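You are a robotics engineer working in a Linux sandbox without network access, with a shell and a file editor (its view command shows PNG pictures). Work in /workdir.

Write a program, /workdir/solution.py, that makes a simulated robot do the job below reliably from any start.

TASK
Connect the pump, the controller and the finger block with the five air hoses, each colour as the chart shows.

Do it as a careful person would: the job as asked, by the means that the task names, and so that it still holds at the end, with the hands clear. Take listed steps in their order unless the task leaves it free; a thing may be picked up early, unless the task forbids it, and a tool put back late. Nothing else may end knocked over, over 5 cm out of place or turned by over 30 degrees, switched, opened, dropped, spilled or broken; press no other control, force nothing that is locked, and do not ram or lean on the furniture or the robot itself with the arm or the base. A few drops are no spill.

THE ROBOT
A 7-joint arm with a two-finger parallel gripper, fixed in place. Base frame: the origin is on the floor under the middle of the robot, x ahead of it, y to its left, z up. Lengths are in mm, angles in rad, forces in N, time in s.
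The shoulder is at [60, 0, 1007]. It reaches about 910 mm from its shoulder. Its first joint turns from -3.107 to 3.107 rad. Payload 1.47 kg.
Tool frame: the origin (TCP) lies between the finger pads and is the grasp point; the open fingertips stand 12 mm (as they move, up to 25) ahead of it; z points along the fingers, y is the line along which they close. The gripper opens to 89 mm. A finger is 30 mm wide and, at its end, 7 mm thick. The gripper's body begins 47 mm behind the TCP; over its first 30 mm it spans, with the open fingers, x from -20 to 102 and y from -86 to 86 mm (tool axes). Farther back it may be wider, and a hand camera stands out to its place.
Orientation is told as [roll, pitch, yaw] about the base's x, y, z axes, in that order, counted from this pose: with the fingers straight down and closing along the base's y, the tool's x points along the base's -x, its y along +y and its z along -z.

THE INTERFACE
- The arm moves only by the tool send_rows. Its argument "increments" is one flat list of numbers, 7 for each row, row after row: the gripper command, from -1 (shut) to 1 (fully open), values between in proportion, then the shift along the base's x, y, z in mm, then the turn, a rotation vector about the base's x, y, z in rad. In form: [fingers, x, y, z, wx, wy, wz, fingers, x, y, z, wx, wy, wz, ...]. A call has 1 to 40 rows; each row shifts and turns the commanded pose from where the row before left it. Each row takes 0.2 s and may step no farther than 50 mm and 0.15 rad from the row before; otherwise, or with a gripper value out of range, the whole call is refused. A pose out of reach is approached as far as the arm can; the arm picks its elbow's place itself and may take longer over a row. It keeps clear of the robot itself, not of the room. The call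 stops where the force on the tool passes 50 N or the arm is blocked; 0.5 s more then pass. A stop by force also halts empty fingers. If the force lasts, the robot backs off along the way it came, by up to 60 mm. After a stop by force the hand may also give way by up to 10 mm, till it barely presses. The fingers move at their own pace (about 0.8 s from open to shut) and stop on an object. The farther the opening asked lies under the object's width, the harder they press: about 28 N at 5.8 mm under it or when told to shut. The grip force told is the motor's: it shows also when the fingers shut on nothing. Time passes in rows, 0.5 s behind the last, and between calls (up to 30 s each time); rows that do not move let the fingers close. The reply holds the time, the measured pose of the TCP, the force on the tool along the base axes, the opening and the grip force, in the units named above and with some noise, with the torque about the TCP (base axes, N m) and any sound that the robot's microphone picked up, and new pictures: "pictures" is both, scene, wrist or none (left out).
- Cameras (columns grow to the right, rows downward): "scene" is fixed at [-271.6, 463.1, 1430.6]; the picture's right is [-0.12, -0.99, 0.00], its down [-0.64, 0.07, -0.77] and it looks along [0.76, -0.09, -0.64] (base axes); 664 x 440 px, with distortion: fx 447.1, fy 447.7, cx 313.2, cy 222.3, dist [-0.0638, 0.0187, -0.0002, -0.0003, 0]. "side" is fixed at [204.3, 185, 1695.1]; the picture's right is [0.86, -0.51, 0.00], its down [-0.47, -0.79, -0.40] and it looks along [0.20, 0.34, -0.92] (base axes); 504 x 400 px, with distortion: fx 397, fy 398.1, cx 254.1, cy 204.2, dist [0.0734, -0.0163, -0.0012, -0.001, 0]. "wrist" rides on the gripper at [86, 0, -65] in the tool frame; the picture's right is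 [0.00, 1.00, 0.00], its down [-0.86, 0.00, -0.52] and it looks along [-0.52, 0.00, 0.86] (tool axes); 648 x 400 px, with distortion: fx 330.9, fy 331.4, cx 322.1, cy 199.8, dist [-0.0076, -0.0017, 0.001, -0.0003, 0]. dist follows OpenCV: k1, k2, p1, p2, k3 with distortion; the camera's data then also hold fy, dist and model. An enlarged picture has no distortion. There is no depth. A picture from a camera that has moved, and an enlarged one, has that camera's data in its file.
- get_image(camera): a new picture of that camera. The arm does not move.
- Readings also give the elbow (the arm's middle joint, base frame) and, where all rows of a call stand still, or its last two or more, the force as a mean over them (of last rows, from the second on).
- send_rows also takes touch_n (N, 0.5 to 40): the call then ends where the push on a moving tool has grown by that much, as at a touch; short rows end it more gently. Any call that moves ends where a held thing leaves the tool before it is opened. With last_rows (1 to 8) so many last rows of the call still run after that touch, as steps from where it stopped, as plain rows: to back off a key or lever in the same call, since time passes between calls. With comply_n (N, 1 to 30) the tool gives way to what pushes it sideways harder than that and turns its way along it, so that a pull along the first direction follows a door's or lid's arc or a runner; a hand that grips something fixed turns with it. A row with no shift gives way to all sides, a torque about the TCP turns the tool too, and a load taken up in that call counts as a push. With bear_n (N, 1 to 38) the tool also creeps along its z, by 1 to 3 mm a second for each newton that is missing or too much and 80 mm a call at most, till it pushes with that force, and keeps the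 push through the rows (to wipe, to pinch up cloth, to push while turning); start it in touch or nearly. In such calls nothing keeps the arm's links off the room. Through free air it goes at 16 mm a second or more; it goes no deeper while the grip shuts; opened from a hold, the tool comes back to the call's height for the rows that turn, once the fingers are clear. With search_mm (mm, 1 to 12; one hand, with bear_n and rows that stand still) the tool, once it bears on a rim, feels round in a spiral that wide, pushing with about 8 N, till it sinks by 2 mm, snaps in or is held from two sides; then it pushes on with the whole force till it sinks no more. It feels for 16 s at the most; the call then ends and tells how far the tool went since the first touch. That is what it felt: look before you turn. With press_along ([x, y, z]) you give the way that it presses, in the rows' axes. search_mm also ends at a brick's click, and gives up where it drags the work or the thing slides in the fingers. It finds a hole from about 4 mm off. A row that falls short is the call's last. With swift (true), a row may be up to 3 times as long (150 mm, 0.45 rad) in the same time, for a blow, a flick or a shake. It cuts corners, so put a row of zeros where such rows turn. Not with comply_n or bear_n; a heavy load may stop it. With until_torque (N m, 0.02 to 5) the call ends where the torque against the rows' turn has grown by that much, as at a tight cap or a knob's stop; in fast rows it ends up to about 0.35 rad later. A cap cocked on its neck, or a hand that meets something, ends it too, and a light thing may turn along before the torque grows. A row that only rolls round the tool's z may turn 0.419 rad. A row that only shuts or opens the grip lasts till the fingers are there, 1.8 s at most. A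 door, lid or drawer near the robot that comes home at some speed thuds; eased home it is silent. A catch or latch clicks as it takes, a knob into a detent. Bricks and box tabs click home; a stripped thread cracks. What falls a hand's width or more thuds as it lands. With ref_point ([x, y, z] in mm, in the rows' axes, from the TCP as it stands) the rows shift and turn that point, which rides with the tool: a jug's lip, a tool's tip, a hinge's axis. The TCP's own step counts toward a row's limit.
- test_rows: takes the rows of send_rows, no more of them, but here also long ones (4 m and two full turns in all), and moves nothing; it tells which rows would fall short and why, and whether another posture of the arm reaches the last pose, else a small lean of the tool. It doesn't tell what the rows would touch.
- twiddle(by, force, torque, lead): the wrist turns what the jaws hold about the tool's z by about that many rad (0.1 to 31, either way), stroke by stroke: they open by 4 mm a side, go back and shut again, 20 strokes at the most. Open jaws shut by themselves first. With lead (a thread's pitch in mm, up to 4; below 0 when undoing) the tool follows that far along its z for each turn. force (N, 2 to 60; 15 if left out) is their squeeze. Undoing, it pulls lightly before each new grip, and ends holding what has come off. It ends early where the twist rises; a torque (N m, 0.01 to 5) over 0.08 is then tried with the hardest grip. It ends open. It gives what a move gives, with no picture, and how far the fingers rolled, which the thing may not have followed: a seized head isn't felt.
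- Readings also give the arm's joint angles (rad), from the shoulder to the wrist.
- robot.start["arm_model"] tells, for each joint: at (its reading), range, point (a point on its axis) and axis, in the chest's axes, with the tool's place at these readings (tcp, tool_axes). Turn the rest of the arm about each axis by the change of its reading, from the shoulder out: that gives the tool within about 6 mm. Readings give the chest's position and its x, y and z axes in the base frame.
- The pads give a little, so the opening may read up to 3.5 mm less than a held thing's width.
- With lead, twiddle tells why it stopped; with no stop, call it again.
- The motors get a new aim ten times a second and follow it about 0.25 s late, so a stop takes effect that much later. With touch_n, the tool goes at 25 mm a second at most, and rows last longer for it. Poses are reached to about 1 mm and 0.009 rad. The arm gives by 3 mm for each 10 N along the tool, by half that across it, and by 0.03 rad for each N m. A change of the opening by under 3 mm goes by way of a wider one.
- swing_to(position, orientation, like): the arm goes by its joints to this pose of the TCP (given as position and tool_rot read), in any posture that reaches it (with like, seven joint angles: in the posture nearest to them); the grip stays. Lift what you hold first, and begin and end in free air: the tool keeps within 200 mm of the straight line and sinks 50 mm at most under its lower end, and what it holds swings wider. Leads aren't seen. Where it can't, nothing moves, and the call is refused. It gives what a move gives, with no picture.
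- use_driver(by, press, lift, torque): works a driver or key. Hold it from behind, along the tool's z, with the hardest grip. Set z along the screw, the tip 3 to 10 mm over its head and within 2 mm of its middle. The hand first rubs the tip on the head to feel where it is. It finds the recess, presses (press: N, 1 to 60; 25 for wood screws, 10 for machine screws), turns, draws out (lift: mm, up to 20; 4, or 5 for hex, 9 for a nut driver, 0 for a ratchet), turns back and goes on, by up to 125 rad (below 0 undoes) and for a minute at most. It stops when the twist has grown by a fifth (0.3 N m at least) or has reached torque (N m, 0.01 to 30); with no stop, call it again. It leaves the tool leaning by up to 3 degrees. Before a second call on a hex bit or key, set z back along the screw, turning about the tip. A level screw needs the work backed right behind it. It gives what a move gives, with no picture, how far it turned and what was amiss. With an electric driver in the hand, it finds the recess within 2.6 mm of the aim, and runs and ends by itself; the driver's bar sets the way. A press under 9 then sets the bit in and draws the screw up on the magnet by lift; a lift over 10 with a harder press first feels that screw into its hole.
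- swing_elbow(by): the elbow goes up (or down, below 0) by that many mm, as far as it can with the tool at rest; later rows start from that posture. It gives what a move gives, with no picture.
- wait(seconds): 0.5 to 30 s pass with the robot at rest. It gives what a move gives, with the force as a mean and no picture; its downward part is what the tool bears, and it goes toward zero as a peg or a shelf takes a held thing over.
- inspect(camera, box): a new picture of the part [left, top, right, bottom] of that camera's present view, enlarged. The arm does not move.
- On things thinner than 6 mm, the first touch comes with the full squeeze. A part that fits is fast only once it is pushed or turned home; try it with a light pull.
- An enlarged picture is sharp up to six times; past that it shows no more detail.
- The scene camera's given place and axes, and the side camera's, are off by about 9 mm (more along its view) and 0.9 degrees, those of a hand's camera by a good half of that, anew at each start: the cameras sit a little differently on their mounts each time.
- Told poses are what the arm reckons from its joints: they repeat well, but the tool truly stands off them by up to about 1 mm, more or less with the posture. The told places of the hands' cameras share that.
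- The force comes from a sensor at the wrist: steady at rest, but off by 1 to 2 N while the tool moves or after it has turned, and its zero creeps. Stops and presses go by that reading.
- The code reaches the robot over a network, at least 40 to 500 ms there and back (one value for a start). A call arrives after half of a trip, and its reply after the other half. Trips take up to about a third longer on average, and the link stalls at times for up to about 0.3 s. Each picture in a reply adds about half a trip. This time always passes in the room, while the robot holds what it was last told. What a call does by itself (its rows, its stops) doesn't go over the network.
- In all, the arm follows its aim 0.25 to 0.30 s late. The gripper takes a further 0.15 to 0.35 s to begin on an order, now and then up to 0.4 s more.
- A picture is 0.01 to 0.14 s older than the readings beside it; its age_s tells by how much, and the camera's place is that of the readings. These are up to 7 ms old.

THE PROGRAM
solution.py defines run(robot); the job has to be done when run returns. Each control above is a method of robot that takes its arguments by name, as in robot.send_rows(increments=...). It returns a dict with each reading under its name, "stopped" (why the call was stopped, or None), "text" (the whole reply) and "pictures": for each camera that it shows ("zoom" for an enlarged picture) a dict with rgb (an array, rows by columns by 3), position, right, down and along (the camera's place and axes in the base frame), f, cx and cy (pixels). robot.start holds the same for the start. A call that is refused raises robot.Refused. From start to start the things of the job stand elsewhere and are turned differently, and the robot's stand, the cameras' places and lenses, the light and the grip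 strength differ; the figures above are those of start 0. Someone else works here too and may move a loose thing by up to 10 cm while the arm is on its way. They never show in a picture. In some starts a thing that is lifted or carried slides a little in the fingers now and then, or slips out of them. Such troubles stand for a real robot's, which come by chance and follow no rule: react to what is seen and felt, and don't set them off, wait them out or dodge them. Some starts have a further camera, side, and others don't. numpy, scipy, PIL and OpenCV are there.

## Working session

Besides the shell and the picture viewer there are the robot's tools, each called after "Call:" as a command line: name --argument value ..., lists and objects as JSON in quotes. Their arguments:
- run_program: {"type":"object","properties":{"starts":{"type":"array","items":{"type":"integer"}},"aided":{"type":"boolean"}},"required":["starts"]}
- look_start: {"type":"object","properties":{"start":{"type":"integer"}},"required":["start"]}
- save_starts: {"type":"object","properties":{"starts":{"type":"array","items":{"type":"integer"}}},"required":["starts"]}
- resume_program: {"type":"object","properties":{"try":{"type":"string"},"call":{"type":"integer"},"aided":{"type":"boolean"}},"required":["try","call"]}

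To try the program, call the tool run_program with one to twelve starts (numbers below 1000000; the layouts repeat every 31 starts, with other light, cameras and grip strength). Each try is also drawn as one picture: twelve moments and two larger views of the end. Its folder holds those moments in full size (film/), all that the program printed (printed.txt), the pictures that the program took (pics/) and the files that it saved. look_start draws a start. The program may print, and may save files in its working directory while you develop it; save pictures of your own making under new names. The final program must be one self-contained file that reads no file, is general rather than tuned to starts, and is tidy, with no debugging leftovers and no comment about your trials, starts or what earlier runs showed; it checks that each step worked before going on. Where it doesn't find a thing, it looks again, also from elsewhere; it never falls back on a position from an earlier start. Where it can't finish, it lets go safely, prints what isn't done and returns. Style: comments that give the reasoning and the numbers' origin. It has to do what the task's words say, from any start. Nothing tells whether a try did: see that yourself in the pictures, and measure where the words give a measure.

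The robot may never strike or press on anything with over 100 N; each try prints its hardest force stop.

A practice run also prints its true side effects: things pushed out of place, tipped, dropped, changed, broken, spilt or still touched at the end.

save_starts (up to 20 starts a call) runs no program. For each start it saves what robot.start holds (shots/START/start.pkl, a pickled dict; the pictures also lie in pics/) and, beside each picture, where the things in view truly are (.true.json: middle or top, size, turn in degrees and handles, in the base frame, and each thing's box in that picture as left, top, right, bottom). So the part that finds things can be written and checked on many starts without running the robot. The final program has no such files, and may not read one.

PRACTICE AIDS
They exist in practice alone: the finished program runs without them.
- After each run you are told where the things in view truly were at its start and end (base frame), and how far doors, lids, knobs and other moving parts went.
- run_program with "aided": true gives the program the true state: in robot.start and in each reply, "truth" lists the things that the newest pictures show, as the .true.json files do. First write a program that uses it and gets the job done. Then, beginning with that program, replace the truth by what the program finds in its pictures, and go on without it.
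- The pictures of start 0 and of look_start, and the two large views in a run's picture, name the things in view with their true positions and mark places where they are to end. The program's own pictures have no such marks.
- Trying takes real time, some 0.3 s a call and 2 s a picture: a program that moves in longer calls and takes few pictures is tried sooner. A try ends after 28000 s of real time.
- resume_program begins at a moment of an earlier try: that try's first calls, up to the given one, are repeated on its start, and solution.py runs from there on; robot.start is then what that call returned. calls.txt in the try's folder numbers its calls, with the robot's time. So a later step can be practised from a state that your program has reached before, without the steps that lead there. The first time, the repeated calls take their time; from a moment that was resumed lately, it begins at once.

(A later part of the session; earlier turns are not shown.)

```bash
cd /workdir; cat dev/src/e_grasp.py
```

```text
# ---------------------------------------------------------------- room for the fingers

REGION = (-180.0, 620.0, -300.0, 0.0)    # u and f, from and to: where plugs can lie
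CELL = 1.5
LEVELS = np.array([2.5, 6, 10, 14, 19, 25, 32, 39, 46])    # heights at which hoses are looked for
FINGER_REACH = 23.6    # fingertips ahead of the TCP when nearly shut, by touching the bench
# The hand leans back, or its body would meet the soft fingers that stand on the finger block.
LEAN, LEAST_LEAN, MOST_LEAN = -0.21, -0.15, -0.42
GRIP_AT = -12.0        # TCP along the plug: the pads then stop 4 mm short of the box
HOSE_LENGTH = 660      # at the most
DRAG_LIFT = 16.0       # a hose is drawn this high, so that the fingertips pass over lying plugs


@functools.lru_cache(maxsize=None)
def hand_points(opening):
    """Points on the undersides of the gripper, in the tool frame: fingertips, the gap between them, the rest."""
    def block(xs, ys, zs):
        return [(x, side * y, z) for x in xs for y in ys for z in zs for side in (-1, 1)]

    inner = opening / 2
    tips = block(np.linspace(-15, 15, 11), inner + np.linspace(0, 7, 4), [FINGER_REACH])
    gap = block(np.linspace(-12, 15, 10), np.arange(1, inner, 2), [FINGER_REACH])
    rest = block([-15, 15], [inner, inner + 7], np.linspace(15, -16, 5))
    rest += block(np.linspace(-8, 8, 5), [inner + 10, inner + 13], [15, 0, -16])
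    for z in np.linspace(-20, -47, 8):    # the linkage flares out
        rest += block(np.linspace(-18, 18, 5), [0, np.interp(-z, [18, 47], [inner + 13, 58])], [z])
    rest += block(np.linspace(-20, 102, 14), [0, 12, 25, 40], [-47])
    rest += block([-20, 0, 20], [66], [-70]) + block([-58], [0, 30], [-83, -118])
    return np.array(tips), np.array(gap), np.array(rest)


def map_values(values, points):
    """Values of a map over the bench (its last two axes) at these points."""
    column = np.clip(np.rint((points[..., 0] - REGION[0]) / CELL).astype(int), 0, values.shape[-1] - 1)
    row = np.clip(np.rint((points[..., 1] - REGION[2]) / CELL).astype(int), 0, values.shape[-2] - 1)
    return values[..., row, column]


class Scene:
    """The loose plugs, and where hoses run, from several pictures."""

    def __init__(self, sights, chart, seated):
        self.sights = sights
        self.seated = [Plug.seated(chart[port], port) for port in seated]
        self.loose = []
        for colour in (0, 2, 3, WHITE, YELLOW):    # the harder ones last, when more is explained
            count = 2 - sum(plug.colour == colour for plug in self.seated)
            self.loose += find_plugs(sights, colour, count, self.seated + self.loose, REGION)

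        # A hose can only be where all pictures that see the place show its colour.
        u, f = np.meshgrid(np.arange(*REGION[:2], CELL), np.arange(REGION[2], 90, CELL))
        self.cells = np.dstack([u, f, np.zeros_like(u)])
        self.hoses = np.zeros((len(COLOURS), len(LEVELS), *u.shape), np.float32)
        images = []
        for sight in sights:
            counts = sight.unexplained(self.seated + self.loose)[..., None]
            images.append(np.dstack([(1 - sight.colours) * counts, counts]))
        front = f[:, 0] < -2
        for level, height in enumerate(LEVELS):
            seen = np.array([sight.view.sample(image, self.cells[front] + height * UP)
                             for sight, image in zip(sights, images)])
            enough = seen[..., -1].sum(0) > (1.5 if level else 0.5)    # one picture tells no height
            self.hoses[:, level, front] = np.moveaxis(1 - seen[..., :-1].max(0), -1, 0) * enough

    def trace_hose(self, plug, length=150):
        """Points 6 mm apart along the hose that leaves a plug, as far as it can be followed."""
        shown = gaussian_filter(self.hoses[plug.colour], (0, 0.8, 0.8))
        paths, gains = plug.along([[COLLAR[0]]]), np.ones((1, 1))
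        headings, scores = np.array([plug.heading - np.pi / 2]), np.zeros(1)
        levels = np.abs(LEVELS - plug.middle[2]).argmin(keepdims=True)
        turns, climbs = (grid.ravel() for grid in np.meshgrid(np.linspace(-0.4, 0.4, 9), [-1, 0, 1]))
        for _ in range(length // 6):    # a beam search, which bridges the gaps where other hoses cross
            headings = np.add.outer(headings, turns).ravel()
            levels = np.clip(np.add.outer(levels, climbs).ravel(), 0, len(LEVELS) - 1)
            paths, gains = np.repeat(paths, len(turns), axis=0), np.repeat(gains, len(turns), axis=0)
            ends = np.c_[paths[:, -1, :2] + 6 * np.c_[np.cos(headings), np.sin(headings)], LEVELS[levels]]
            new = (np.linalg.norm((paths[:, :-2] - ends[:, None]) * [1, 1, 0.3], axis=2) > 6).all(1)
            gain = map_values(shown, ends)[levels, np.arange(len(ends))] * new
            scores = np.add.outer(scores, -2 * turns ** 2 - 0.15 * np.abs(climbs)).ravel() + gain - 0.03 * levels
            order = np.argsort(-scores)
            _, firsts = np.unique(np.c_[ends[:, :2] // CELL, levels][order], axis=0, return_index=True)
            kept = order[np.sort(firsts)[:150]]
            paths, gains = np.concatenate([paths, ends[:, None]], axis=1)[kept], np.c_[gains, gain][kept]
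            headings, levels, scores = headings[kept], levels[kept], scores[kept]
        return paths[0, :np.cumsum(gains[0] - 0.3).argmax() + 1]

    def lost_ends(self):
        """For each plug that does not show: a stand-in at the place to which its hose can be followed."""
        ends = []
        for plug in self.seated + self.loose:
            if sum(other.colour == plug.colour for other in self.seated + self.loose) == 1:
                path = self.trace_hose(plug, HOSE_LENGTH)
                path = path[:np.argmax(np.r_[path[:, 0], np.inf] > BENCH_END + 20)]
                if len(path) > 12:
                    way = unit((path[-1] - path[-5]) * [1, 1, 0])
                    ends.append(Plug(plug.colour, path[-1] - COLLAR[0] * way, np.arctan2(-way[0], way[1])))
        return ends


class Room:
    """Heights of what stands in the hand's way, but for one plug and for a stretch of its hose."""

    def __init__(self, scene, but=None, but_hose=None):
        u, f = scene.cells[..., 0], scene.cells[..., 1]
        self.solid = []
        for margin in (1.0, 3.5):
            top = np.where((f > -margin) & (u > -50) & (u < PORT_U[-1] + 50), BOX_H + margin, -99.0)
            top[(f > 25 - margin) & (np.abs(u - PORT_U[8]) < 65)] = 190    # the soft fingers
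            for plug in scene.seated + scene.loose:
                if plug is not but:
                    near = (np.abs(u - plug.middle[0]) < 30) & (np.abs(f - plug.middle[1]) < 30)
                    covered = plug.distance(scene.cells[near] + plug.middle[2] * UP) < margin
                    top[near] = np.maximum(top[near], np.where(covered, plug.middle[2] + BARREL[2], -99.0))
            self.solid.append(top)
        filled = scene.hoses > 0.6
        if but_hose is not None:
            colour, path = but_hose
            own = cv2.polylines(np.zeros(u.shape, np.uint8), [((path[:, :2] - REGION[::2]) / CELL).round().astype(np.int32)],
                                False, 1, round(11 / CELL))
            filled[colour, :, own > 0] = False
        self.hose_top = (filled.any(0) * (LEVELS + HOSE_RADIUS)[:, None, None]).max(0)

    def cost(self, place, axes, opening):
        """How awkward it is to come down to a pose: 0 if all is clear, about 1 with a hose in the way."""
        tips, gap, rest = (place + points @ axes.T for points in hand_points(opening))
        points = np.r_[tips, gap, rest]
        if (map_values(self.solid[0], points) > points[:, 2]).any():
            return np.inf
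        between = map_values(self.hose_top, gap) - gap[:, 2].min()
        return (0.1 * np.sqrt((map_values(self.solid[1], points) > points[:, 2]).sum())
                + 3.0 * np.mean(map_values(self.hose_top, tips) > tips[:, 2])
                + 1.0 * np.mean(map_values(self.hose_top, rest) > rest[:, 2])
                + 1.5 * np.mean(between > 0) + 4.0 * np.mean(between > 12))


class Grasp:
    """A pose of the tool in the bench frame, for gripping a thing whose middle is at target."""

    def __init__(self, target, frame, lean, along, side, opening):
        self.target, self.opening, self.cost = target, opening, 0.0
        self.axes = frame @ tool_axes(0, lean, 0)
        # The fingertips go 7 mm under the thing's middle, or to 1 mm over the bench.
        self.tip_height = max(1.0, target[2] - 7)
        place = target + frame @ [along, side, 0]
        lowest = (place + hand_points(opening)[0] @ self.axes.T)[:, 2].min()
        self.place = place + frame[:, 2] * (self.tip_height - lowest) / frame[2, 2]
        self.bite = (target - self.place - self.axes @ [15, 0, FINGER_REACH]) @ frame[:, 2]

    def shunned(self, failed):
        return sum(0.6 * np.exp(-np.linalg.norm(self.place - other.place) / 5) for other in failed)


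def barrel_grasp(scene, plug, failed=()):
    """The grasp on a plug's barrel that keeps best clear of everything else, or None."""
    room, best = Room(scene, plug), None
    for opening, side, twist, roll in itertools.product((26, 22, 18, 34), (0, -2, 2, -4, 4),
                                                        (0, -0.12, 0.12, -0.3, 0.3), (0, -0.15, 0.15)):
        # The closing fingers turn the plug into line, if they get down on both sides of it.
        slack = opening / 2 - abs(side) - BARREL[2] - 15 * abs(np.sin(twist))
        if slack < 2:
            continue
        grasp = Grasp(plug.middle, plug_axes(plug.heading + twist, 0.0, roll), LEAN, GRIP_AT, side, opening)
        grasp.cost = (room.cost(grasp.place, grasp.axes, opening) + grasp.shunned(failed)
                      + 0.5 * abs(twist) + abs(roll) + 0.02 * abs(side) + 0.15 / slack + 0.003 * opening)
        if grasp.bite > 2.5 and grasp.cost < (best.cost if best else np.inf):
            best = grasp
    return best


def hose_grasps(scene, plug, path, failed=()):
    """Grasps on the hose behind a plug, the best first."""
    room, found = Room(scene, None, (plug.colour, path)), []
    for i in range(3, len(path) - 2):
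        stretch = path[i - 2:i + 3]
        ahead = stretch[0] - stretch[-1]
        frame = plug_axes(np.arctan2(-ahead[0], ahead[1]))
        middle = np.r_[stretch[:, :2].mean(0), stretch[:, 2].min()]
        choices = []
        for opening, side in ((18, 0), (18, -3), (18, 3), (13, 0)):
            grasp = Grasp(middle, frame, -0.06, -1.5, side, opening)
            grasp.cost = (2 * room.cost(grasp.place, grasp.axes, opening) + grasp.shunned(failed)
                          + 0.02 * abs(side) + 0.5 / opening + 0.004 * 6 * i)
            choices.append(grasp)
        if middle[0] < BENCH_END - 15:
            found.append(min(choices, key=lambda grasp: grasp.cost))
    return sorted((grasp for grasp in found if grasp.cost < np.inf), key=lambda grasp: grasp.cost)


# ---------------------------------------------------------------- the order of the work

def covering(plug, port, drifts=(0.0,)):
    """From 0 to 1: how badly a plug in this port would be in the way of gripping a loose plug.

    The hand needs 24 mm beside a seated plug, and is at ease with 38. The loose one may yet drift.
    """
    lane = np.add.outer(plug.along([-15, 10])[:, 0], drifts)
    return float(np.clip((38 - max(lane.min() - PORT_U[port], PORT_U[port] - lane.max())) / 16, 0, 1)) ** 2


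def crowds(other, plug):
    """Whether another plug lies where a finger has to go."""
    return other is not plug and other.distance(plug.along(np.linspace(-19, 8, 7))).min() < 17


def falling(plug, partner):
    """From 0 to 1: the risk that a plug slides off the bench while its hose's other end goes to a port.

    The hose is stiff enough to push it along its own axis, by up to 80 % of the other end's way forward.
    """
    pushed = 0.8 * max(-partner.middle[1], 0) * max(plug.axis[0], 0)
    return float(np.clip((plug.middle[0] + pushed - BENCH_END + 55) / 40, 0, 1))


def plan_order(loose, chart, seated, first_cost):
    """The plug and port to do next, such that seated plugs come to cover the fewest loose ones.

    A search over all orders, and over both ways round for each hose.
    """
    ports = [port for port in range(10) if port not in seated]
    crowding = [[crowds(other, plug) for other in loose] for plug in loose]
    partners = [[j for j, other in enumerate(loose) if other.colour == plug.colour and j != i] for i, plug in enumerate(loose)]

    @functools.lru_cache(maxsize=None)
    def cover(i, port, partner_port, waited):
        # Each step may nudge a loose plug a little. When its hose's other end is lifted, the loop
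        # springs open by about 15 mm, and the plug follows a carry towards its own side a little.
        drifts, distance = [-2.0 * waited, 2.0 * waited], -loose[i].middle[1]
        if partner_port is not None:
            other = loose[partners[i][0]].middle
            outward = np.sign(loose[i].middle[0] - other[0])
            drifts.append(outward * (15 + 0.15 * max(outward * (PORT_U[partner_port] - other[0]), 0)))
            distance += 0.4 * other[1]
        elif port in seated and distance > 70:    # this plug's hose is there to be seen
            return min(first_cost[i], 1.0) / 1.5
        # Far from the boxes only the seated plug's hose may come to lie in the way.
        return covering(loose[i], port, drifts) * np.interp(distance, [55, 140], [1, 0.35])

    @functools.lru_cache(maxsize=None)
    def rest(left, filled):
        best = (np.inf if left else 0.0, None, None)
        # An end that waits for its turn wanders along the boxes, so finish a hose soon.
        waiting = 0.06 * sum(not any(j in left for j in partners[i]) for i in left)
        for i in left:
            plug = loose[i]
            own = next((port for port in filled if chart[port] == plug.colour), None)
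            if filled:
                trouble = (max(0.1, *(1.5 * cover(i, port, own, min(len(filled), 4)) for port in (*filled, *seated)))
                           + 0.7 * any(crowding[i][j] for j in left))
            else:
                trouble = first_cost[i]
            trouble += waiting + sum(2 * falling(loose[j], plug) for j in partners[i] if j in left)
            for port in ports:
                if chart[port] == plug.colour and port not in filled:
                    # A long carry swings the hose about, the more so while its other end is loose.
                    weight = 0.35 if any(j in left for j in partners[i]) else 0.05
                    cost = trouble + weight * ((PORT_U[port] - plug.middle[0]) / 200) ** 2
                    cost += rest(left - {i}, filled | {port})[0]
                    best = min(best, (cost, i, port), key=lambda choice: choice[0])
        return best

    _, i, port = rest(frozenset(range(len(loose))), frozenset())
    return loose[i], port


def lying_cost(scene, room, plug, moved, chart, coming):
    """How bad a place it is for a plug to be moved to. coming are the ports that are about to be filled."""
    grasp = Grasp(moved.middle, moved.axes, LEAN, GRIP_AT, 0, 26)
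    others = [other for other in scene.loose if other is not plug]
    if not (-130 < moved.middle[0] < BENCH_END - 20 and moved.middle[1] > -240):
        return np.inf
    return (min(room.cost(grasp.place, grasp.axes, 26), 3.0)
            + 1.5 * any(crowds(moved, other) or crowds(other, moved) for other in others)
            + 3.0 * max((covering(moved, port) for port in coming), default=0)
            + 0.4 * max(covering(moved, port) for port in range(10) if chart[port] != plug.colour)
            + sum(falling(moved, other) for other in others if other.colour == plug.colour)
            + 0.3 * moved.heading ** 2)


def parking_place(scene, plug, chart, coming, heading=0.0, near=None):
    """Where best to lay a plug that is gripped by its barrel: near where it lay, or near another place."""
    room = Room(scene, plug, (plug.colour, scene.trace_hose(plug)))
    near = plug.middle if near is None else near
    places = [Plug(plug.colour, [u, f, BARREL[2]], heading) for u in np.arange(-100, BENCH_END - 25, 5)
              for f in np.clip(near[1] + np.array([0, -25, -50, 25]), -170, -45) if abs(u - near[0]) < 200]
    return min(places, key=lambda moved: lying_cost(scene, room, plug, moved, chart, coming)
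               + 0.003 * np.linalg.norm(moved.middle - near))


def after_drag(plug, pivot, grip, shift):
    """Where a plug comes to rest when its hose is gripped, moved by shift, and let go.

    The hose is springy. It straightens from its loop through the place where it was let go, and takes
    back a third of a move along itself, or the first 40 mm if it was pressing the plug against a box.
    """
    strand, length = unit((grip + shift - pivot) * [1, 1, 0]), np.linalg.norm(plug.middle - grip)
    back = np.linalg.norm(grip - pivot) - np.linalg.norm(grip + shift - pivot)
    length += max(back / 3, min(back, 40) if plug.along(NOZZLE[1])[1] > -6 else -np.inf)
    middle = grip + shift + length * strand
    middle[1:] = min(middle[1], -NOZZLE[1] - 1), BARREL[2]
    return Plug(plug.colour, middle, np.arctan2(-strand[0], strand[1]))


def best_drag(scene, plug, chart, coming, failed, shortest):
    """The cost, the grasp on its hose and the shift of the hand that best draw a plug clear, or None."""
    path = scene.trace_hose(plug, 220)
    pivot = plug.middle + 270 * unit(path[-1] - plug.middle)    # the loop, half the hose's length away
    room = Room(scene, plug, (plug.colour, path))
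    partners = [other for other in scene.seated + scene.loose
                if other.colour == plug.colour and np.linalg.norm(other.middle - plug.middle) > 1]
    best = (np.inf, None, None)
    for grasp in hose_grasps(scene, plug, path[:26], failed)[:5]:
        back = np.arctan2(*(grasp.target - plug.middle)[1::-1])
        across = heading_vector(back + np.pi / 2)
        inward = sum(np.sign(across @ (other.middle - plug.middle)) for other in partners)
        for turn, distance in itertools.product(np.radians(np.arange(-100, 101, 20)), (30, 40, 50, 65, 80, 100, 125, 150)):
            shift = distance * heading_vector(back + turn)
            hand = grasp.place + shift
            # A move that closes the loop tends to spring back.
            cost = grasp.cost + 0.003 * distance + 0.5 * max(inward * np.sin(turn), 0)
            if distance < shortest or cost > best[0] or hand[1] < REGION[2] or hand[0] > BENCH_END - 15:
                continue
            cost += np.mean([lying_cost(scene, room, plug, after_drag(plug, pivot, grasp.target, shift + error * across),
                                        chart, coming) for error in np.array([-1, 0, 1]) * (3 + 0.04 * distance)])
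            if cost < best[0]:
                cost += 0.5 * max(room.cost(grasp.place + share * shift + DRAG_LIFT * UP, grasp.axes, 6)
                                  for share in np.linspace(0.2, 1, 5))
                cost += 0.5 * min(room.cost(hand + 4 * UP, grasp.axes, 13), 2.0)
                best = min(best, (cost, grasp, shift), key=lambda drag: drag[0])
    return best if best[1] else None
```

```bash
cd /workdir; cat dev/src/g_job.py
```

```text
# ---------------------------------------------------------------- the job

CARRY_H = 80.0     # a carried plug's axis: the fingertips then pass 20 mm over the seated plugs
HOVER_H = 100.0    # the fingertips are then 25 mm over the seated plugs
AWKWARD = 1.0      # a grasp that costs more has a hose in its way
STAND_OFF = 22.0   # a nozzle this far from its port leaves the port's ring in full view


class Job:
    def __init__(self, robot):
        self.arm = Arm(robot)
        self.bench = None
        self.chart = None
        self.clicked = set()    # ports whose plugs clicked in and stood a pull
        self.failed = []        # grasps that did not work
        self.moves = collections.Counter()    # of each colour: how often its plugs were moved aside since the last click

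    # -------- moving and looking in the bench frame

    def in_base(self, place, axes):
        return self.bench.to_base(place), self.bench.axes @ axes

    def tool(self):
        """The tool's measured place and axes in the bench frame."""
        return self.bench.from_base(self.arm.place), self.bench.axes.T @ self.arm.axes

    def move(self, place, axes, via=(), **options):
        return self.arm.move(*self.in_base(place, axes), via=[self.in_base(*pose) for pose in via], **options)

    def shift(self, by, **options):
        return self.arm.move(self.arm.aim + self.bench.axes @ np.asarray(by, float), **options)

    def look_down(self, u, f, height=290.0, **options):
        """A picture of the bench round (u, f), with the hand turned as its last joint allows."""
        arm, target = self.arm, self.bench.to_base([u, f, 0])
        poses = [arm.camera_pose(target + height * (UP - 0.36 * heading_vector(self.bench.heading + turn)),
                                 self.bench.heading + turn, 0.2) for turn in (0, -0.2, 0.2, -0.4, 0.4, -0.6, 0.6)]
        easy = [pose for pose in poses if arm.kinematics.reaches(pose, arm.joints)]
        if easy:
            arm.move(*easy[0], rest=1, picture=True, **options)
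        else:
            arm.travel(poses[0], rest=1, picture=True, **options)
        return Sight(arm.view(), self.bench)

    # -------- finding the boxes and reading the chart

    def find_bench(self):
        """Sweep the hand camera over the bench till the row of ports shows, then measure it from five sides."""
        arm = self.arm
        for reach, azimuth in itertools.product((310, 220, 400), np.radians([45, 5, 25, 65, 85, -20, -45])):
            eye = arm.kinematics.points[0] + reach * heading_vector(azimuth) + 80 * UP
            arm.travel(arm.camera_pose(eye, azimuth - 0.15, -0.1), opening=FULL_OPEN, rest=1, picture=True)
            rough = find_row(arm.view())
            if rough is None:
                continue
            sightings = []
            # Turning the hand between the pictures tells the camera's seat apart from the ports' places.
            for eye, yaw, pitch, roll in (((100, -230, 230), 0.0, -0.3, 0.0), ((60, -170, 200), -0.55, 0.0, 0.0),
                                          ((250, -190, 220), -0.15, 0.0, 0.3), ((400, -170, 200), -0.35, -0.05, 0.0),
                                          ((300, -220, 200), -0.45, -0.45, 0.0)):
                arm.travel(arm.camera_pose(rough.to_base(eye), rough.heading + yaw, pitch, roll), rest=2, picture=True)
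                view = arm.view()
                sightings.append((view, match_rings(view, find_rings(view), rough.ports(), 25)))
            if sum(len(pairs) >= 3 for _, pairs in sightings) >= 4:
                bench, mount_error, miss = adjust(rough, sightings)
                if miss < 0.6:    # pixels
                    self.bench, arm.mount_error = bench, mount_error
                    return
        raise GiveUp("the row of ports was not found")

    def find_chart(self):
        """The chart stands behind the controller."""
        for u, f, height, pitch in ((290, -230, 330, -0.9), (230, -230, 330, -0.95), (350, -200, 300, -1.0),
                                    (290, -150, 340, -0.8), (150, -230, 330, -0.9)):
            self.arm.travel(self.arm.camera_pose(self.bench.to_base([u, f, height]), self.bench.heading - 0.1, pitch),
                            rest=1, picture=True)
            self.chart = read_chart(self.arm.view())
            if self.chart:
                return
        raise GiveUp("the chart could not be read")

    def survey(self, again=0):
        """Look along the whole row; when looking again, from other places. Gives the scene and the filled ports."""
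        stops = np.linspace(-10, 490, 4) if not again else np.linspace(-120, 540, 6) + 25 * (again % 3 - 1)
        if self.tool()[0][0] > stops.mean():
            stops = stops[::-1]
        sights = [self.look_down(u, (-100, -150, -70)[again % 3], opening=FULL_OPEN) for u in stops]
        depths = {port: depth_in_port(sights, self.chart[port], port) for port in range(10)}
        depths = {port: depth for port, depth in depths.items() if depth is not None}
        return Scene(sights, self.chart, depths), depths

    # -------- gripping and letting go

    def port_pose(self, port, depth):
        """The tool's pose for a plug held as planned, with its nozzle so deep in a port."""
        lying = Grasp(np.array([PORT_U[port], depth - NOZZLE[1], BARREL[2]]), plug_axes(0.0), LEAN, GRIP_AT, 0, 22)
        return lying.place + (PORT_H - BARREL[2]) * UP, lying.axes

    def approach(self, grasp, onward):
        """Poses from high over a grasp on to the onward ones that one posture reaches, or None."""
        over = np.r_[grasp.place[:2], HOVER_H]
        # A change of posture swings the hand about, so it ends high up, turned whichever way is in reach there.
        for axes in (grasp.axes, *(axes for _, axes in onward)):
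            poses = [self.in_base(*pose) for pose in
                     ((over + 100 * UP, axes), (over, grasp.axes), (grasp.place, grasp.axes), *onward)]
            if self.arm.kinematics.posture(poses, self.arm.joints) is not None:
                return poses
        return None

    def hover(self, grasp, onward):
        """Go over a grasp, in a posture that also reaches the onward poses. Gives the view from there, or None."""
        over, poses = np.r_[grasp.place[:2], HOVER_H], self.approach(grasp, onward)
        if poses and self.arm.prepare(poses) and self.move(over, grasp.axes, via=[(over + 40 * UP, grasp.axes)],
                                                           opening=grasp.opening, rest=2, picture=True):
            return Sight(self.arm.view(), self.bench)
        log("no hover", poses is None)
        return None

    def grip(self, grasp, width):
        """Go down from over a grasp and shut the fingers. True if they hold a thing of this width."""
        if not self.move(grasp.place + 10 * UP, grasp.axes, step=5, touch_n=8):
            log("blocked on the way down", self.tool()[0].round(1))
            return False
        # Feel for the bench: that sets the fingertips' height better than the pictures do.
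        touched = not self.move(grasp.place - 3.5 * (grasp.tip_height < 2) * UP, grasp.axes, step=1.2, touch_n=3)
        short = self.tool()[0][2] - grasp.place[2]
        log("down: touched", touched, "short %.1f bite %.1f" % (short, grasp.bite), (self.tool()[0] - grasp.place).round(1))
        if touched and short > max(grasp.bite - 1.5, 1.5):    # they stand on something
            return False
        if touched:
            self.shift(0.8 * UP)
        self.arm.move(opening=0, rest=2)
        log("width", self.arm.width)
        return abs(self.arm.width - width + 0.3) < 1.3

    def pick(self, plug, grasp, onward):
        """Grip a plug by its barrel, if it still lies where it was seen."""
        sight = self.hover(grasp, onward)
        if sight:
            seen = fit_plug(plug, [sight], [sight.layers(plug.colour)], height_known=True)
            log("hover", (seen.middle - plug.middle).round(1), round(seen.heading - plug.heading, 2), "score %.2f %.2f" % (plug.score, seen.score))
            if (seen.score > 0 and np.linalg.norm(seen.middle - plug.middle) < 4
                    and abs(wrap(seen.heading - plug.heading)) < 0.15 and self.grip(grasp, 2 * BARREL[2])):
                return True
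        self.failed.append(grasp)
        self.withdraw(grasp.opening)
        return False

    def carry(self, place, axes):
        """Lift the held plug over the others, turn it clear of the boxes, and take it to a pose."""
        here, here_axes = self.tool()
        height = self.port_pose(0, 0)[0][2] + CARRY_H - PORT_H
        clear = np.array([here[0], min(here[1], -55), height])
        over = np.r_[place[:2], height], axes
        return self.move(place, axes, via=[(np.r_[here[:2], height], here_axes), (clear, axes), over, over], step=25, rest=3)

    def lay_down(self, spot):
        """Lay the held plug on the bench."""
        pose = Grasp(spot.middle, spot.axes, LEAN, GRIP_AT, 0, 22)
        self.carry(pose.place + 45 * UP, pose.axes)
        self.shift((pose.place[2] + 1.5 - self.tool()[0][2]) * UP, step=3, touch_n=3)
        self.withdraw(22)

    def withdraw(self, opening):
        """Open a little, and rise straight up till the fingertips are over everything."""
        if self.arm.opening != opening:
            self.arm.move(opening=opening, rest=1)
        self.shift(max(125 - self.tool()[0][2], 0) * UP, step=20)

    def holding(self):
        return abs(self.arm.width - 2 * BARREL[2]) < 2

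    # -------- plugging in

    def settle(self, place, axes):
        """Go to a pose, and take out what the joints' friction leaves of the way across the port."""
        self.move(place, axes, rest=2)
        for _ in range(2):
            miss = (place - self.tool()[0]) * [1, 0, 1]
            if np.linalg.norm(miss) < 0.5:
                break
            self.shift(0.8 * miss, rest=2)

    def depth(self, tip):
        """How deep a point of the tool's frame stands in the boxes."""
        place, axes = self.tool()
        return (place + axes @ tip)[1]

    def push_home(self, tip):
        """Push the held plug on till it clicks and bottoms, then try it with a light pull."""
        arm = self.arm
        arm.heard = ""
        for force in (13, 18, 24):    # the catch takes about 10 N, and the arm gives 0.4 mm for each N
            self.shift([0, SEATED_DEPTH + 1 + 0.4 * force - self.depth(tip), 0], step=1.5, touch_n=force)
            log("push: depth %.1f" % self.depth(tip), (self.bench.axes.T @ arm.force).round(1), arm.heard.split(), bool(arm.reply["stopped"]))
            if "snap" in arm.heard or not self.holding():
                break
        home = self.depth(tip)
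        if not self.holding() or ("snap" not in arm.heard and home < SEATED_DEPTH - 1.5):
            return False
        # Friction alone holds a plug against 4 N, so without a click the pull has to be firmer.
        place, axes = self.tool()
        self.move(place - [0, 2.0 if "snap" in arm.heard else 4.5, 0], axes, step=1.2, rest=3)
        log("pull %.1f N, back %.1f" % (arm.force @ self.bench.axes[:, 1], home - self.depth(tip)))
        fast = home - self.depth(tip) < 1.5
        self.move(*self.tool())
        return fast

    def plug_in(self, port, held, held_axes):
        """Put the held plug into a port. held and held_axes are its expected pose in the tool frame."""
        # After a miss, aim a little aside; the height is what the picture tells least well.
        for aside in ((0, 0, 0), (0, 0, 1.5), (0, 0, -1.5), (1.3, 0, 0), (-1.3, 0, 0)):
            if not self.holding():
                return False
            place, axes = self.tool()
            view = self.arm.zoom(self.bench.to_base(place + axes @ held + [0, 4, 3]), 3.2)
            view = view.seen_from(self.bench.origin, self.bench.axes)
            middle, plug, match = find_held_plug(view, place + axes @ held, axes @ held_axes)
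            mouth, port_match = find_port(view, port)
            log("held", (plug.T @ (middle - place - axes @ held)).round(2), (plug.T @ turn_between(axes @ held_axes, plug)).round(3),
                "%.2f" % match, "port", (mouth - [PORT_U[port], 0, PORT_H]).round(2), "%.2f" % port_match)
            keep("zoom", view=view, held=place + axes @ held, axes=axes @ held_axes, port=port, tool=(place, axes))
            held, held_axes = axes.T @ (middle - place), axes.T @ plug
            tip = held + NOZZLE[1] * held_axes[:, 0]
            level = np.arcsin(-held_axes[2, 0])    # the lean at which the plug is level
            upright = plug_axes(0.0) @ tool_axes(0, np.clip(level, MOST_LEAN, LEAST_LEAN), 0)
            fingers_short = (upright @ (tip - [-15, 0, FINGER_REACH]))[1] - SEATED_DEPTH
            if match < 0.45 or fingers_short < 0.5 or not MOST_LEAN - 0.05 < level < LEAST_LEAN + 0.08:
                log("slid", level, fingers_short)
                return False    # it has slid too far in the fingers
            if port_match < 0.5:
                mouth = np.array([PORT_U[port], 0, PORT_H])
            goal = mouth + aside - upright @ tip
            self.settle(goal - [0, 3.5, 0], upright)
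            off = (self.tool()[0] + self.tool()[1] @ tip - mouth).round(1)
            self.shift([0, 9, 0], step=0.9, touch_n=5)
            log("aligned", off, "level %.2f" % level, "touch", (self.tool()[0] + self.tool()[1] @ tip - mouth).round(1), (self.bench.axes.T @ self.arm.force).round(1))
            if self.depth(tip) > 1.5 and self.push_home(tip):
                return True
            if not self.move(goal - [0, STAND_OFF, 0], upright, step=4, touch_n=15):
                return False    # it sticks in the port, where the next survey finds it
            self.arm.move(rest=2)
        return False

    # -------- the steps to choose from

    def connect(self, scene, plug, grasp, port):
        """Pick a plug up and put it into a port."""
        log("== %s %.0f -> %s" % (COLOURS[plug.colour], plug.middle[0], PORT_NAMES[port]))
        onward = [self.port_pose(port, -STAND_OFF), self.port_pose(port, SEATED_DEPTH)]
        if not self.approach(grasp, onward):    # turn it first, and grip it anew
            return self.park(scene, plug, grasp)
        if not self.pick(plug, grasp, onward):
            return
        place, axes = self.tool()
        held = axes.T @ (plug.middle - place) * [1, 0, 1]
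        if self.carry(*onward[0]) and self.plug_in(port, held, tool_axes(0, LEAN, 0).T):
            self.clicked.add(port)
            self.moves.clear()
        elif self.holding() and self.depth(held) < -NOZZLE[1] - 5:
            return self.lay_down(parking_place(scene, plug, self.chart, (), near=self.tool()[0]))
        self.withdraw(22)

    def press_in(self, port, depth):
        """Grip a plug that sits in its port but has not been heard to click, and push it home."""
        log("== press in", PORT_NAMES[port], depth)
        depth = min(depth, SEATED_DEPTH)
        grasp = Grasp(np.array([PORT_U[port], depth - NOZZLE[1], PORT_H]), plug_axes(0.0), LEAN, GRIP_AT - 2, 0, 22)
        if self.hover(grasp, []) and self.grip(grasp, 2 * BARREL[2]):
            if self.push_home(grasp.axes.T @ (grasp.target + [0, NOZZLE[1], 0] - grasp.place)):
                self.clicked.add(port)
        self.withdraw(22)

    def park(self, scene, plug, grasp, coming=()):
        """Move a plug to where it will be easier to get at, turned towards the boxes as far as the wrist allows."""
        for heading in np.array([0, 0.4, 0.7]) * plug.heading:
            spot = parking_place(scene, plug, self.chart, coming, heading)
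            pose = Grasp(spot.middle, spot.axes, LEAN, GRIP_AT, 0, 22)
            onward = [(pose.place, pose.axes), (np.r_[pose.place[:2], HOVER_H], pose.axes)]
            if self.approach(grasp, onward):
                break
        log("== park %s %.0f ->" % (COLOURS[plug.colour], plug.middle[0]), spot.middle.round(), round(heading, 2))
        if self.pick(plug, grasp, onward):
            self.moves[plug.colour] += 1
            self.lay_down(spot)

    def drag(self, scene, plugs, coming=()):
        """Draw one of these plugs clear by its hose. False if none of their hoses can be got at."""
        # Where one drag has not been enough, the next is longer.
        drags = [(best_drag(scene, plug, self.chart, coming, self.failed, min(30 * self.moves[plug.colour], 100)), plug.colour)
                 for plug in plugs]
        drags = [(*drag, colour) for drag, colour in drags if drag]
        if not drags:
            return False
        cost, grasp, shift, colour = min(drags, key=lambda drag: drag[0])
        log("== drag %s by" % COLOURS[colour], shift.round(), "at", grasp.target.round(), "cost %.2f" % cost)
        sight = self.hover(grasp, [(grasp.place + shift, grasp.axes)])
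        stretch = grasp.target + np.outer(np.linspace(-8, 8, 5), grasp.axes[:, 0] * [1, 1, 0])
        if sight and sight.view.sample(sight.colours, stretch)[:, colour].mean() > 0.3 and self.grip(grasp, 2 * HOSE_RADIUS):
            self.moves[colour] += 1
            self.shift(DRAG_LIFT * UP, step=8)
            self.shift(shift, step=5, touch_n=6)
            self.shift((5 - DRAG_LIFT - grasp.tip_height) * UP, step=3, touch_n=3)
        else:
            self.failed.append(grasp)
        self.withdraw(13)
        return True

    def act(self, scene):
        """Do the one thing that brings the job on best."""
        grasps = {plug: barrel_grasp(scene, plug, self.failed) for plug in scene.loose}
        costs = {plug: grasp.cost if grasp else np.inf for plug, grasp in grasps.items()}
        log(" ".join("%s%.0f,%.0f,%.0f°%s:%.2f" % (COLOURS[p.colour][0], *p.middle[:2], np.degrees(p.heading), "^%.0f" % p.middle[2] if p.middle[2] > 9 else "", g) for p, g in costs.items()))
        keep("draw", scene=scene, grasps=list(grasps.values()))

        # Free the plugs that no other step would free, before more hoses come to lie over them.
        stuck = [plug for plug in scene.loose if costs[plug] > AWKWARD
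                 and (costs[plug] == np.inf or any(covering(plug, port) > 0.3 for port in self.clicked))
                 and not any(crowds(other, plug) and costs[other] <= AWKWARD for other in scene.loose)]
        if self.drag(scene, stuck):
            return
        plug, port = plan_order(scene.loose, self.chart, self.clicked, [min(cost, 5) for cost in costs.values()])
        if costs[plug] > AWKWARD and self.drag(scene, [plug]) or not grasps[plug]:
            return
        for other in scene.loose:
            if other is not plug and covering(other, port) > 0.6 and self.moves[other.colour] < 2:
                if costs[other] <= AWKWARD:
                    return self.park(scene, other, grasps[other], [port])
                if not crowds(plug, other) and self.drag(scene, [other], [port]):
                    return
        self.connect(scene, plug, grasps[plug], port)

    def work(self):
        """Look, do one step, and look again, till all ten plugs have clicked and show in their ports."""
        self.find_bench()
        self.find_chart()
        keep("cal", bench=self.bench, mount=self.arm.mount_error, chart=self.chart)
        fruitless = 0    # looks since the last plug went in
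        for _ in range(80):
            scene, depths = self.survey(fruitless)
            missing = 10 - len(scene.loose) - len(depths)
            log("in ports", " ".join("%s:%.1f" % (PORT_NAMES[p], d) for p, d in depths.items()), "MISSING %d" % missing if missing else "")
            keep("scene", scene=scene, missing=missing)
            if not missing:
                self.clicked &= set(depths)
            done, unsure = len(self.clicked), [port for port in depths if port not in self.clicked]
            if unsure:
                self.press_in(unsure[0], depths[unsure[0]])
            elif len(depths) == 10:
                return
            elif not missing:
                self.act(scene)
            elif fruitless:    # a look from other places has not found it either
                unseen = {self.chart[port] for port in self.clicked - set(depths)}
                lost = [end for end in scene.lost_ends() if end.colour not in unseen]
                # What lies loose may be what hides it, so go on with that in between.
                if (fruitless % 2 == 0 or not self.drag(scene, lost)) and scene.loose:
                    self.act(scene)
            fruitless = 0 if len(self.clicked) > done else fruitless + 1
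            if fruitless > 15:
                break
        raise GiveUp("no way was found to get the remaining plugs in")

    def clear_hand(self):
        """Let go of whatever is held, and rise over the boxes."""
        if self.bench is not None:
            self.withdraw(max(self.arm.opening, 22))
            self.shift(max(220 - self.tool()[0][2], 0) * UP)


def run(robot):
    job = Job(robot)
    try:
        job.work()
        print("All ten plugs are in their ports.")
    except (GiveUp, robot.Refused) as reason:
        print("Not done: %s. Not connected:" % reason, *(PORT_NAMES[port] for port in range(10) if port not in job.clicked))
    job.clear_hand()
```

```bash
cd /workdir; cat dev/src/b_ports.py dev/src/c_chart.py dev/src/f_hand.py dev/src/y_dev.py; cat dev/mk.sh dev/lg.sh
```

```text
# ---------------------------------------------------------------- the ports

def find_rings(view):
    """Pixel centres of the ports: light elliptic rings, 18 mm across, round a dark 7.5 mm hole."""
    grey = cv2.GaussianBlur(view.rgb.min(2).astype(np.float32), (0, 0), 0.6)
    found = []
    for level in np.geomspace(18, 200, 14):    # the rings' brightness is unknown
        contours, tree = cv2.findContours((grey > level).astype(np.uint8), cv2.RETR_CCOMP, cv2.CHAIN_APPROX_NONE)
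        for outer, (_, _, child, parent) in zip(contours, tree[0] if contours else []):
            if parent >= 0 or child < 0 or tree[0][child][0] >= 0 or len(outer) < 14 or len(contours[child]) < 6:
                continue
            middle, size, _ = cv2.fitEllipse(outer)
            area = cv2.contourArea(outer)
            elliptic = abs(area - np.pi * size[0] * size[1] / 4) < 0.04 * area
            off_centre = np.hypot(*np.subtract(middle, cv2.fitEllipse(contours[child])[0]))
            # The hole takes 17 % of the area, a little more when blurred; the letter O's takes over 30 %.
            if elliptic and off_centre < 0.08 * min(size) and 0.1 < cv2.contourArea(contours[child]) / area < 0.29:
                found.append(middle)
    rings, found = [], np.array(found).reshape(-1, 2)
    while len(found):
        same = np.hypot(*(found - found[0]).T) < 3
        rings.append(found[same].mean(0))
        found = found[~same]
    return np.array(rings).reshape(-1, 2)


class Bench:
    """A frame on the bench under the AIR port: u along the row of ports, f into the boxes, h up."""

    def __init__(self, origin, heading):
        self.origin, self.heading = np.array(origin, float), float(heading)
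        self.axes = Rotation.from_euler("z", heading - np.pi / 2).as_matrix()

    def to_base(self, points):
        return self.origin + np.asarray(points, float) @ self.axes.T

    def from_base(self, points):
        return (np.asarray(points, float) - self.origin) @ self.axes

    def ports(self):
        return self.to_base(np.c_[PORT_U, np.zeros(10), np.full(10, PORT_H)])


def match_rings(view, rings, points, pixels):
    """Pairs (index of a point, its ring) for the points that show within so many pixels of a ring."""
    if not len(rings):
        return []
    gaps = np.linalg.norm(view.project(points)[:, None] - rings, axis=2)
    return [(i, rings[row.argmin()]) for i, row in enumerate(gaps) if row.min() < pixels]


def find_row(view):
    """The bench frame from one picture, or None.

    Two rings at one height and a known distance apart fix the row. The
    uneven spacing of the ports then tells the right pairing from wrong ones.
    """
    rings = find_rings(view)
    if len(rings) < 6:
        return None
    drops = view.on_level(rings, view.place[2] - 1) - view.place
    best, best_score = None, 5.5
    for (a, b), (i, j) in itertools.product(itertools.permutations(range(len(rings)), 2),
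                                            itertools.combinations(range(10), 2)):
        span = drops[b] - drops[a]
        if j - i < 3 or np.cross(span, drops[a])[2] <= 0:    # seen from the front, u runs to the right
            continue
        depth = (PORT_U[j] - PORT_U[i]) / np.linalg.norm(span)
        if not 100 < depth < 600:
            continue
        bench = Bench(view.place + depth * drops[a] - PORT_U[i] * unit(span) - PORT_H * UP,
                      np.arctan2(span[1], span[0]) + np.pi / 2)
        gaps = np.linalg.norm(view.project(bench.ports())[:, None] - rings, axis=2).min(1)
        score = np.maximum(1 - (gaps / 3) ** 2, 0).sum()
        if score > best_score:
            best, best_score = bench, score
    return best


def adjust(bench, sightings):
    """Fit the bench frame and the camera's seat on its mount to rings seen from several sides."""
    def residuals(x):
        ports = Bench(x[:3], x[3]).ports()
        misses = [(view.remounted(x[4:]).project(ports[i]) - ring) / 0.5
                  for view, pairs in sightings for i, ring in pairs]
        # The mount is told to within about 5 mm and half a degree.
        return np.r_[np.ravel(misses), x[4:7] / 4, x[7:] / 0.008]

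    fit = least_squares(residuals, np.r_[bench.origin, bench.heading, np.zeros(6)], loss="soft_l1",
                        x_scale=[1, 1, 1, 0.002, 1, 1, 1, 0.002, 0.002, 0.002])
    return Bench(fit.x[:3], fit.x[3]), fit.x[4:], np.median(np.abs(fit.fun)) * 0.5


# ---------------------------------------------------------------- colours and the chart

COLOURS = ["red", "yellow", "green", "blue", "white"]
YELLOW, WHITE = 1, 4
HUES = np.array([2, 45, 138, 220], np.float32)    # degrees, once the camera's cast is taken out
CHART_SLOTS = np.array([0, 1, 3, 4, 5, 6, 7, 9, 10, 11])    # the chart leaves a gap between two boxes


def colour_maps(balanced):
    """How red, yellow (or brass), green and blue each pixel is, from 0 to 1. Mid grey must be (1, 1, 1)."""
    hue, saturation, value = cv2.split(cv2.cvtColor(balanced, cv2.COLOR_RGB2HSV))
    strength = np.clip((saturation - 0.12) / 0.3, 0, 1) * np.clip((value - 0.1) / 0.1, 0, 1)
    off = np.abs((hue[..., None] - HUES + 180) % 360 - 180)
    return strength[..., None] * np.clip((22 - off) / 10, 0, 1)


def read_chart(view):
    """The colour that the chart gives to each port, from left to right, or None.

    A cut across the chart just under its row of ports meets each of the four
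    coloured lines twice. The uneven spacing tells which two places are left,
    and there the white line's dark outline has to show. Many cuts vote.
    """
    picture = view.rgb[::-1, ::-1].astype(np.float32)    # the hand camera sees the room upside down
    picture /= np.median(picture.reshape(-1, 3), 0).astype(np.float32)
    height, width = picture.shape[:2]
    votes = collections.Counter()
    for slant in range(-8, 9, 4):
        turn = cv2.getRotationMatrix2D((width / 2, height / 2), slant, 1)
        turned = cv2.blur(cv2.warpAffine(picture, turn, (width, height)), (1, 3))
        brightness = turned.mean(2)
        paper = cv2.morphologyEx(brightness, cv2.MORPH_CLOSE, np.ones((1, 15)))
        ink = colour_maps(turned)
        ink = cv2.morphologyEx(ink, cv2.MORPH_TOPHAT, np.ones((1, 13))) * (paper > 0.9)[..., None]
        for row in range(0, height, 2):
            cuts = sorted((x, colour) for colour in range(4)
                          for x in find_peaks(ink[row, :, colour], height=0.6, distance=10)[0])
            if sorted(colour for _, colour in cuts) != [0, 0, 1, 1, 2, 2, 3, 3]:
                continue
            for left_over in itertools.combinations(range(10), 2):
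                taken = np.delete(np.arange(10), left_over)
                places = np.polyval(np.polyfit(CHART_SLOTS[taken], [x for x, _ in cuts], 2), CHART_SLOTS)
                if np.abs(places[taken] - [x for x, _ in cuts]).max() > 2.5:
                    continue
                outlines = [np.interp(places[i] + np.arange(-4, 5), np.arange(width), brightness[row] / (paper[row] + 1e-3))
                            for i in left_over]
                if all(outline.min() < 0.9 for outline in outlines):
                    colours = np.full(10, WHITE)
                    colours[taken] = [colour for _, colour in cuts]
                    votes[tuple(colours.tolist())] += 1
    for colours, count in votes.most_common(1):
        if count >= 4 and count > 0.8 * sum(votes.values()):
            return list(colours)
    return None


# ---------------------------------------------------------------- the held plug and its port, close up

def circle(at, radius, span, count):
    """Points and tangents of an arc round the x axis, span to either side of its top."""
    angles = np.radians(np.linspace(-span, span, count))
    return np.array([[(at, radius * np.sin(a), radius * np.cos(a)), (0, np.cos(a), -np.sin(a))] for a in angles])


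def fit_edges(view, place, axes, edges, ranges, spread):
    """Lay a model's edges on those of a picture. Gives its place, its axes and the match (0 to 1).

    The model may shift along the line of sight, to the left and up in the picture, tilt and turn.
    ranges are the values of these five to try first; spread is how far each is expected to be off.
    """
    line = unit(place - view.place)
    left = unit(axes[:, 1] - line * (line @ axes[:, 1]))
    shifts = np.array([line, left, np.cross(line, left)])
    points = edges[:, 0] @ axes.T
    tangents = unit(view.project(place + points + 0.1 * edges[:, 1] @ axes.T) - view.project(place + points))
    scale = view.focal[0] / np.linalg.norm(place - view.place)    # pixels a mm

    def matches(slopes, changes):
        turns = Rotation.from_rotvec(changes[:, 3:] @ axes[:, 1:].T).as_matrix()
        slope = view.sample(slopes, (place + changes[:, :3] @ shifts)[:, None] + points @ turns.transpose(0, 2, 1))
        across = slope[..., :3] * tangents[:, 1:] - slope[..., 3:] * tangents[:, :1]
        return np.tanh(np.linalg.norm(across, axis=-1)).mean(1) - 0.01 * ((changes / spread) ** 2).sum(1)

    changes = np.array(list(itertools.product(*ranges)), float)
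    steps = np.array(list(itertools.product(*[(-1, 0, 1) if len(tried) > 1 else (0,) for tried in ranges])))
    for blur in (0.35, 0.18, 0.1):    # mm
        image = cv2.GaussianBlur(np.sqrt(view.rgb.astype(np.float32)), (0, 0), blur * scale)
        slopes = np.dstack(np.gradient(image, axis=(1, 0))) * np.float32(blur * scale)
        scores = np.concatenate([matches(slopes, part) for part in np.array_split(changes, len(changes) // 3000 + 1)])
        best = changes[scores.argmax()]
        for size in (1.0, 1.0, 1.0, 0.5, 0.5, 0.5, 0.25, 0.25):
            changes = best + steps * size * blur * np.array([4, 1, 1, 0.08, 0.05])
            scores = matches(slopes, changes)
            best = changes[scores.argmax()]
    return place + best[:3] @ shifts, Rotation.from_rotvec(best[3:] @ axes[:, 1:].T).as_matrix() @ axes, scores.max()


def find_held_plug(view, middle, axes):
    """The pose of the plug between the fingers, from where it is expected.

    The camera sees it from behind: the rims of the collar and the barrel.
    The rims' sizes give its distance, the space between them its tilt.
    """
    sides = [[(s, side * COLLAR[2], 0), (1, 0, 0)] for side in (-1, 1) for s in np.linspace(COLLAR[0] + 1, COLLAR[1], 5)]
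    # The barrel's ends are chamfered by 0.8 mm, the collar's by 0.3 mm.
    edges = np.r_[circle(BARREL[1] - 0.8, BARREL[2], 70, 24), circle(BARREL[0], BARREL[2] - 0.8, 125, 36),
                  circle(COLLAR[1], COLLAR[2], 70, 12), circle(COLLAR[0], COLLAR[2] - 0.3, 120, 24), sides]
    edges[:, 0, 0] -= BARREL[0]    # tilting about the barrel's rear end keeps the fit's values apart
    ranges = (np.arange(-9, 10, 3), np.arange(-1.5, 2, 0.75), np.arange(-7, 7.1, 0.5), np.arange(-0.39, 0.4, 0.03), (-0.01, 0.01))
    rear, axes, match = fit_edges(view, middle + BARREL[0] * axes[:, 0], axes, edges, ranges, [6, 2, 5, 0.25, 0.03])
    return rear - BARREL[0] * axes[:, 0], axes, match


def find_port(view, port):
    """The middle of a port in the bench frame, from the rims of its hole and of its ring."""
    edges = np.r_[circle(0, 3.5, 174, 30), circle(0, 9.0, 45, 12)]
    across = np.arange(-4, 4.1, 0.4)
    place, _, match = fit_edges(view, np.array([PORT_U[port], 0, PORT_H]), plug_axes(0.0), edges,
                                ((0,), across, across, (0,), (0,)), [1, 2, 2, 1, 1])
    return place + (place - view.place) * place[1] / (view.place[1] - place[1]), match


import sys, os, pickle, time
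sys.path.insert(0, '/workdir/dev')
import vis
np.set_printoptions(suppress=True, linewidth=200, legacy='1.25') if int(np.__version__[0]) > 1 else np.set_printoptions(suppress=True, linewidth=200)
_n = [0]; _calls = [0, 0.0]; _t0 = time.time(); _scenes = []
def log(*a):
    with open('log.txt', 'a') as f: print('[%d %.0f %.0f]' % (_calls[0], _calls[1], time.time() - _t0), *a, file=f)
def _plain(v):
    if isinstance(v, (View, Bench, Plug, Grasp)): return dict(v.__dict__)
    return v
def keep(name, **k):
    _n[0] += 1
    if name == 'draw' or name == 'scene' and k['missing']:
        sc = k['scene']
        _scenes.append(vis.draw(globals(), sc, k.get('grasps', ()), 0.85, k.get('paths', ())))
        cv2.putText(_scenes[-1], str(_calls[0]), (3, 20), 0, .6, (255, 0, 255), 1)
        from mont import mont
        mont(_scenes, 3, 'scenes.png')
    if name == 'draw': return
    if name == 'scene': k = dict(views=[s.view.__dict__ for s in k['scene'].sights], call=_calls[0])
    pickle.dump({a: _plain(v) for a, v in k.items()}, open('%s%03d.pkl' % (name, _calls[0]), 'wb'))
class _Cap(Exception): pass
class _Robot:
    def __init__(s, r): s._r = r; s.start = r.start; s.Refused = r.Refused
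    def __getattr__(s, name):
        def call(**k):
            _calls[0] += 1
            if os.path.exists('/workdir/dev/stop') or time.time() - _t0 > float(open('/workdir/dev/cap.txt').read()): raise _Cap()
            r = getattr(s._r, name)(**k)
            _calls[1] = r.get('time', _calls[1])
            if name == 'swing_to': log('swing', np.round(k['like'], 2))
            with open('replies.txt', 'a') as f:
                print(_calls[0], name, len(k.get('increments', [])) // 7, {a: v for a, v in k.items() if a != 'increments'}, [r.get(a) for a in ('time', 'position', 'tool_rot', 'force', 'width', 'joint angles', 'heard', 'stopped')], file=f)
            if r.get('stopped') and 'as much as was asked' not in r['stopped']: log('STOP', r['stopped'])
            [log('TEXT', l[:200]) for l in r.get('text', '').split('\n') if 'short' in l or 'reach' in l]
            if r.get('heard') and r['heard'] != 'snap': log('HEARD', r['heard'])
            return r
        return call
_run = run
def run(robot):
    if robot.start.get('time', 0) > 1:
        import glob
        src = open('/workdir/dev/resume.txt').read().strip()
        c = pickle.load(open(sorted(glob.glob('/workdir/' + src + '/cal*.pkl'))[0], 'rb'))
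        init = Job.__init__
        def init2(self, r):
            init(self, r); self.bench = Bench(c['bench']['origin'], c['bench']['heading']); self.arm.mount_error = c['mount']; self.chart = c['chart']; self.clicked = set(eval(open('/workdir/dev/clicked.txt').read()))
        Job.__init__ = init2; Job.find_bench = Job.find_chart = lambda s: None
        if os.path.exists('/workdir/dev/hook.py'): exec(open('/workdir/dev/hook.py').read(), globals())
    try: _run(_Robot(robot))
    except _Cap: print('dev cap')
    log('end')
cd /workdir; cat dev/src/[a-g]_*.py dev/src/y_dev.py > solution.py; python3 -c "import ast;ast.parse(open('solution.py').read())"
# compact log: one line per step
grep -v "swing\|] width 1[23]\|] down: touched True short [01]" /workdir/runs/$1*start$2/log.txt | sed -e 's/\[\([0-9]*\) \([0-9]*\) [0-9]*\]/[\1 \2]/' -e 's/  */ /g' -e 's/\[ /[/g' -e 's/in ports.*:[0-9.]* *\(MISSING.*\)*$/ports \1/' | awk '/ports $/{next} /== /{printf "\n%s",$0;next} /°/{printf "\n%s",$0;next} {sub(/^\[[0-9]* [0-9]*\]/,""); printf " |%s",$0} END{print ""}' | sed -e 's/hover \[[^]]*\] [-0-9.]* score/hov/' -e 's/held \(\[[^]]*\]\) \(\[[^]]*\]\) \([0-9.]*\) port \[[^]]*\]/held \1 \2 \3/g' -e 's/aligned \[[^]]*\] level [-0-9.]* //g' -e 's/push: depth \([0-9.]*\) \[[^]]*\]/push \1/g' -e "s/'//g" | cut -c1-${3:-330}
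```

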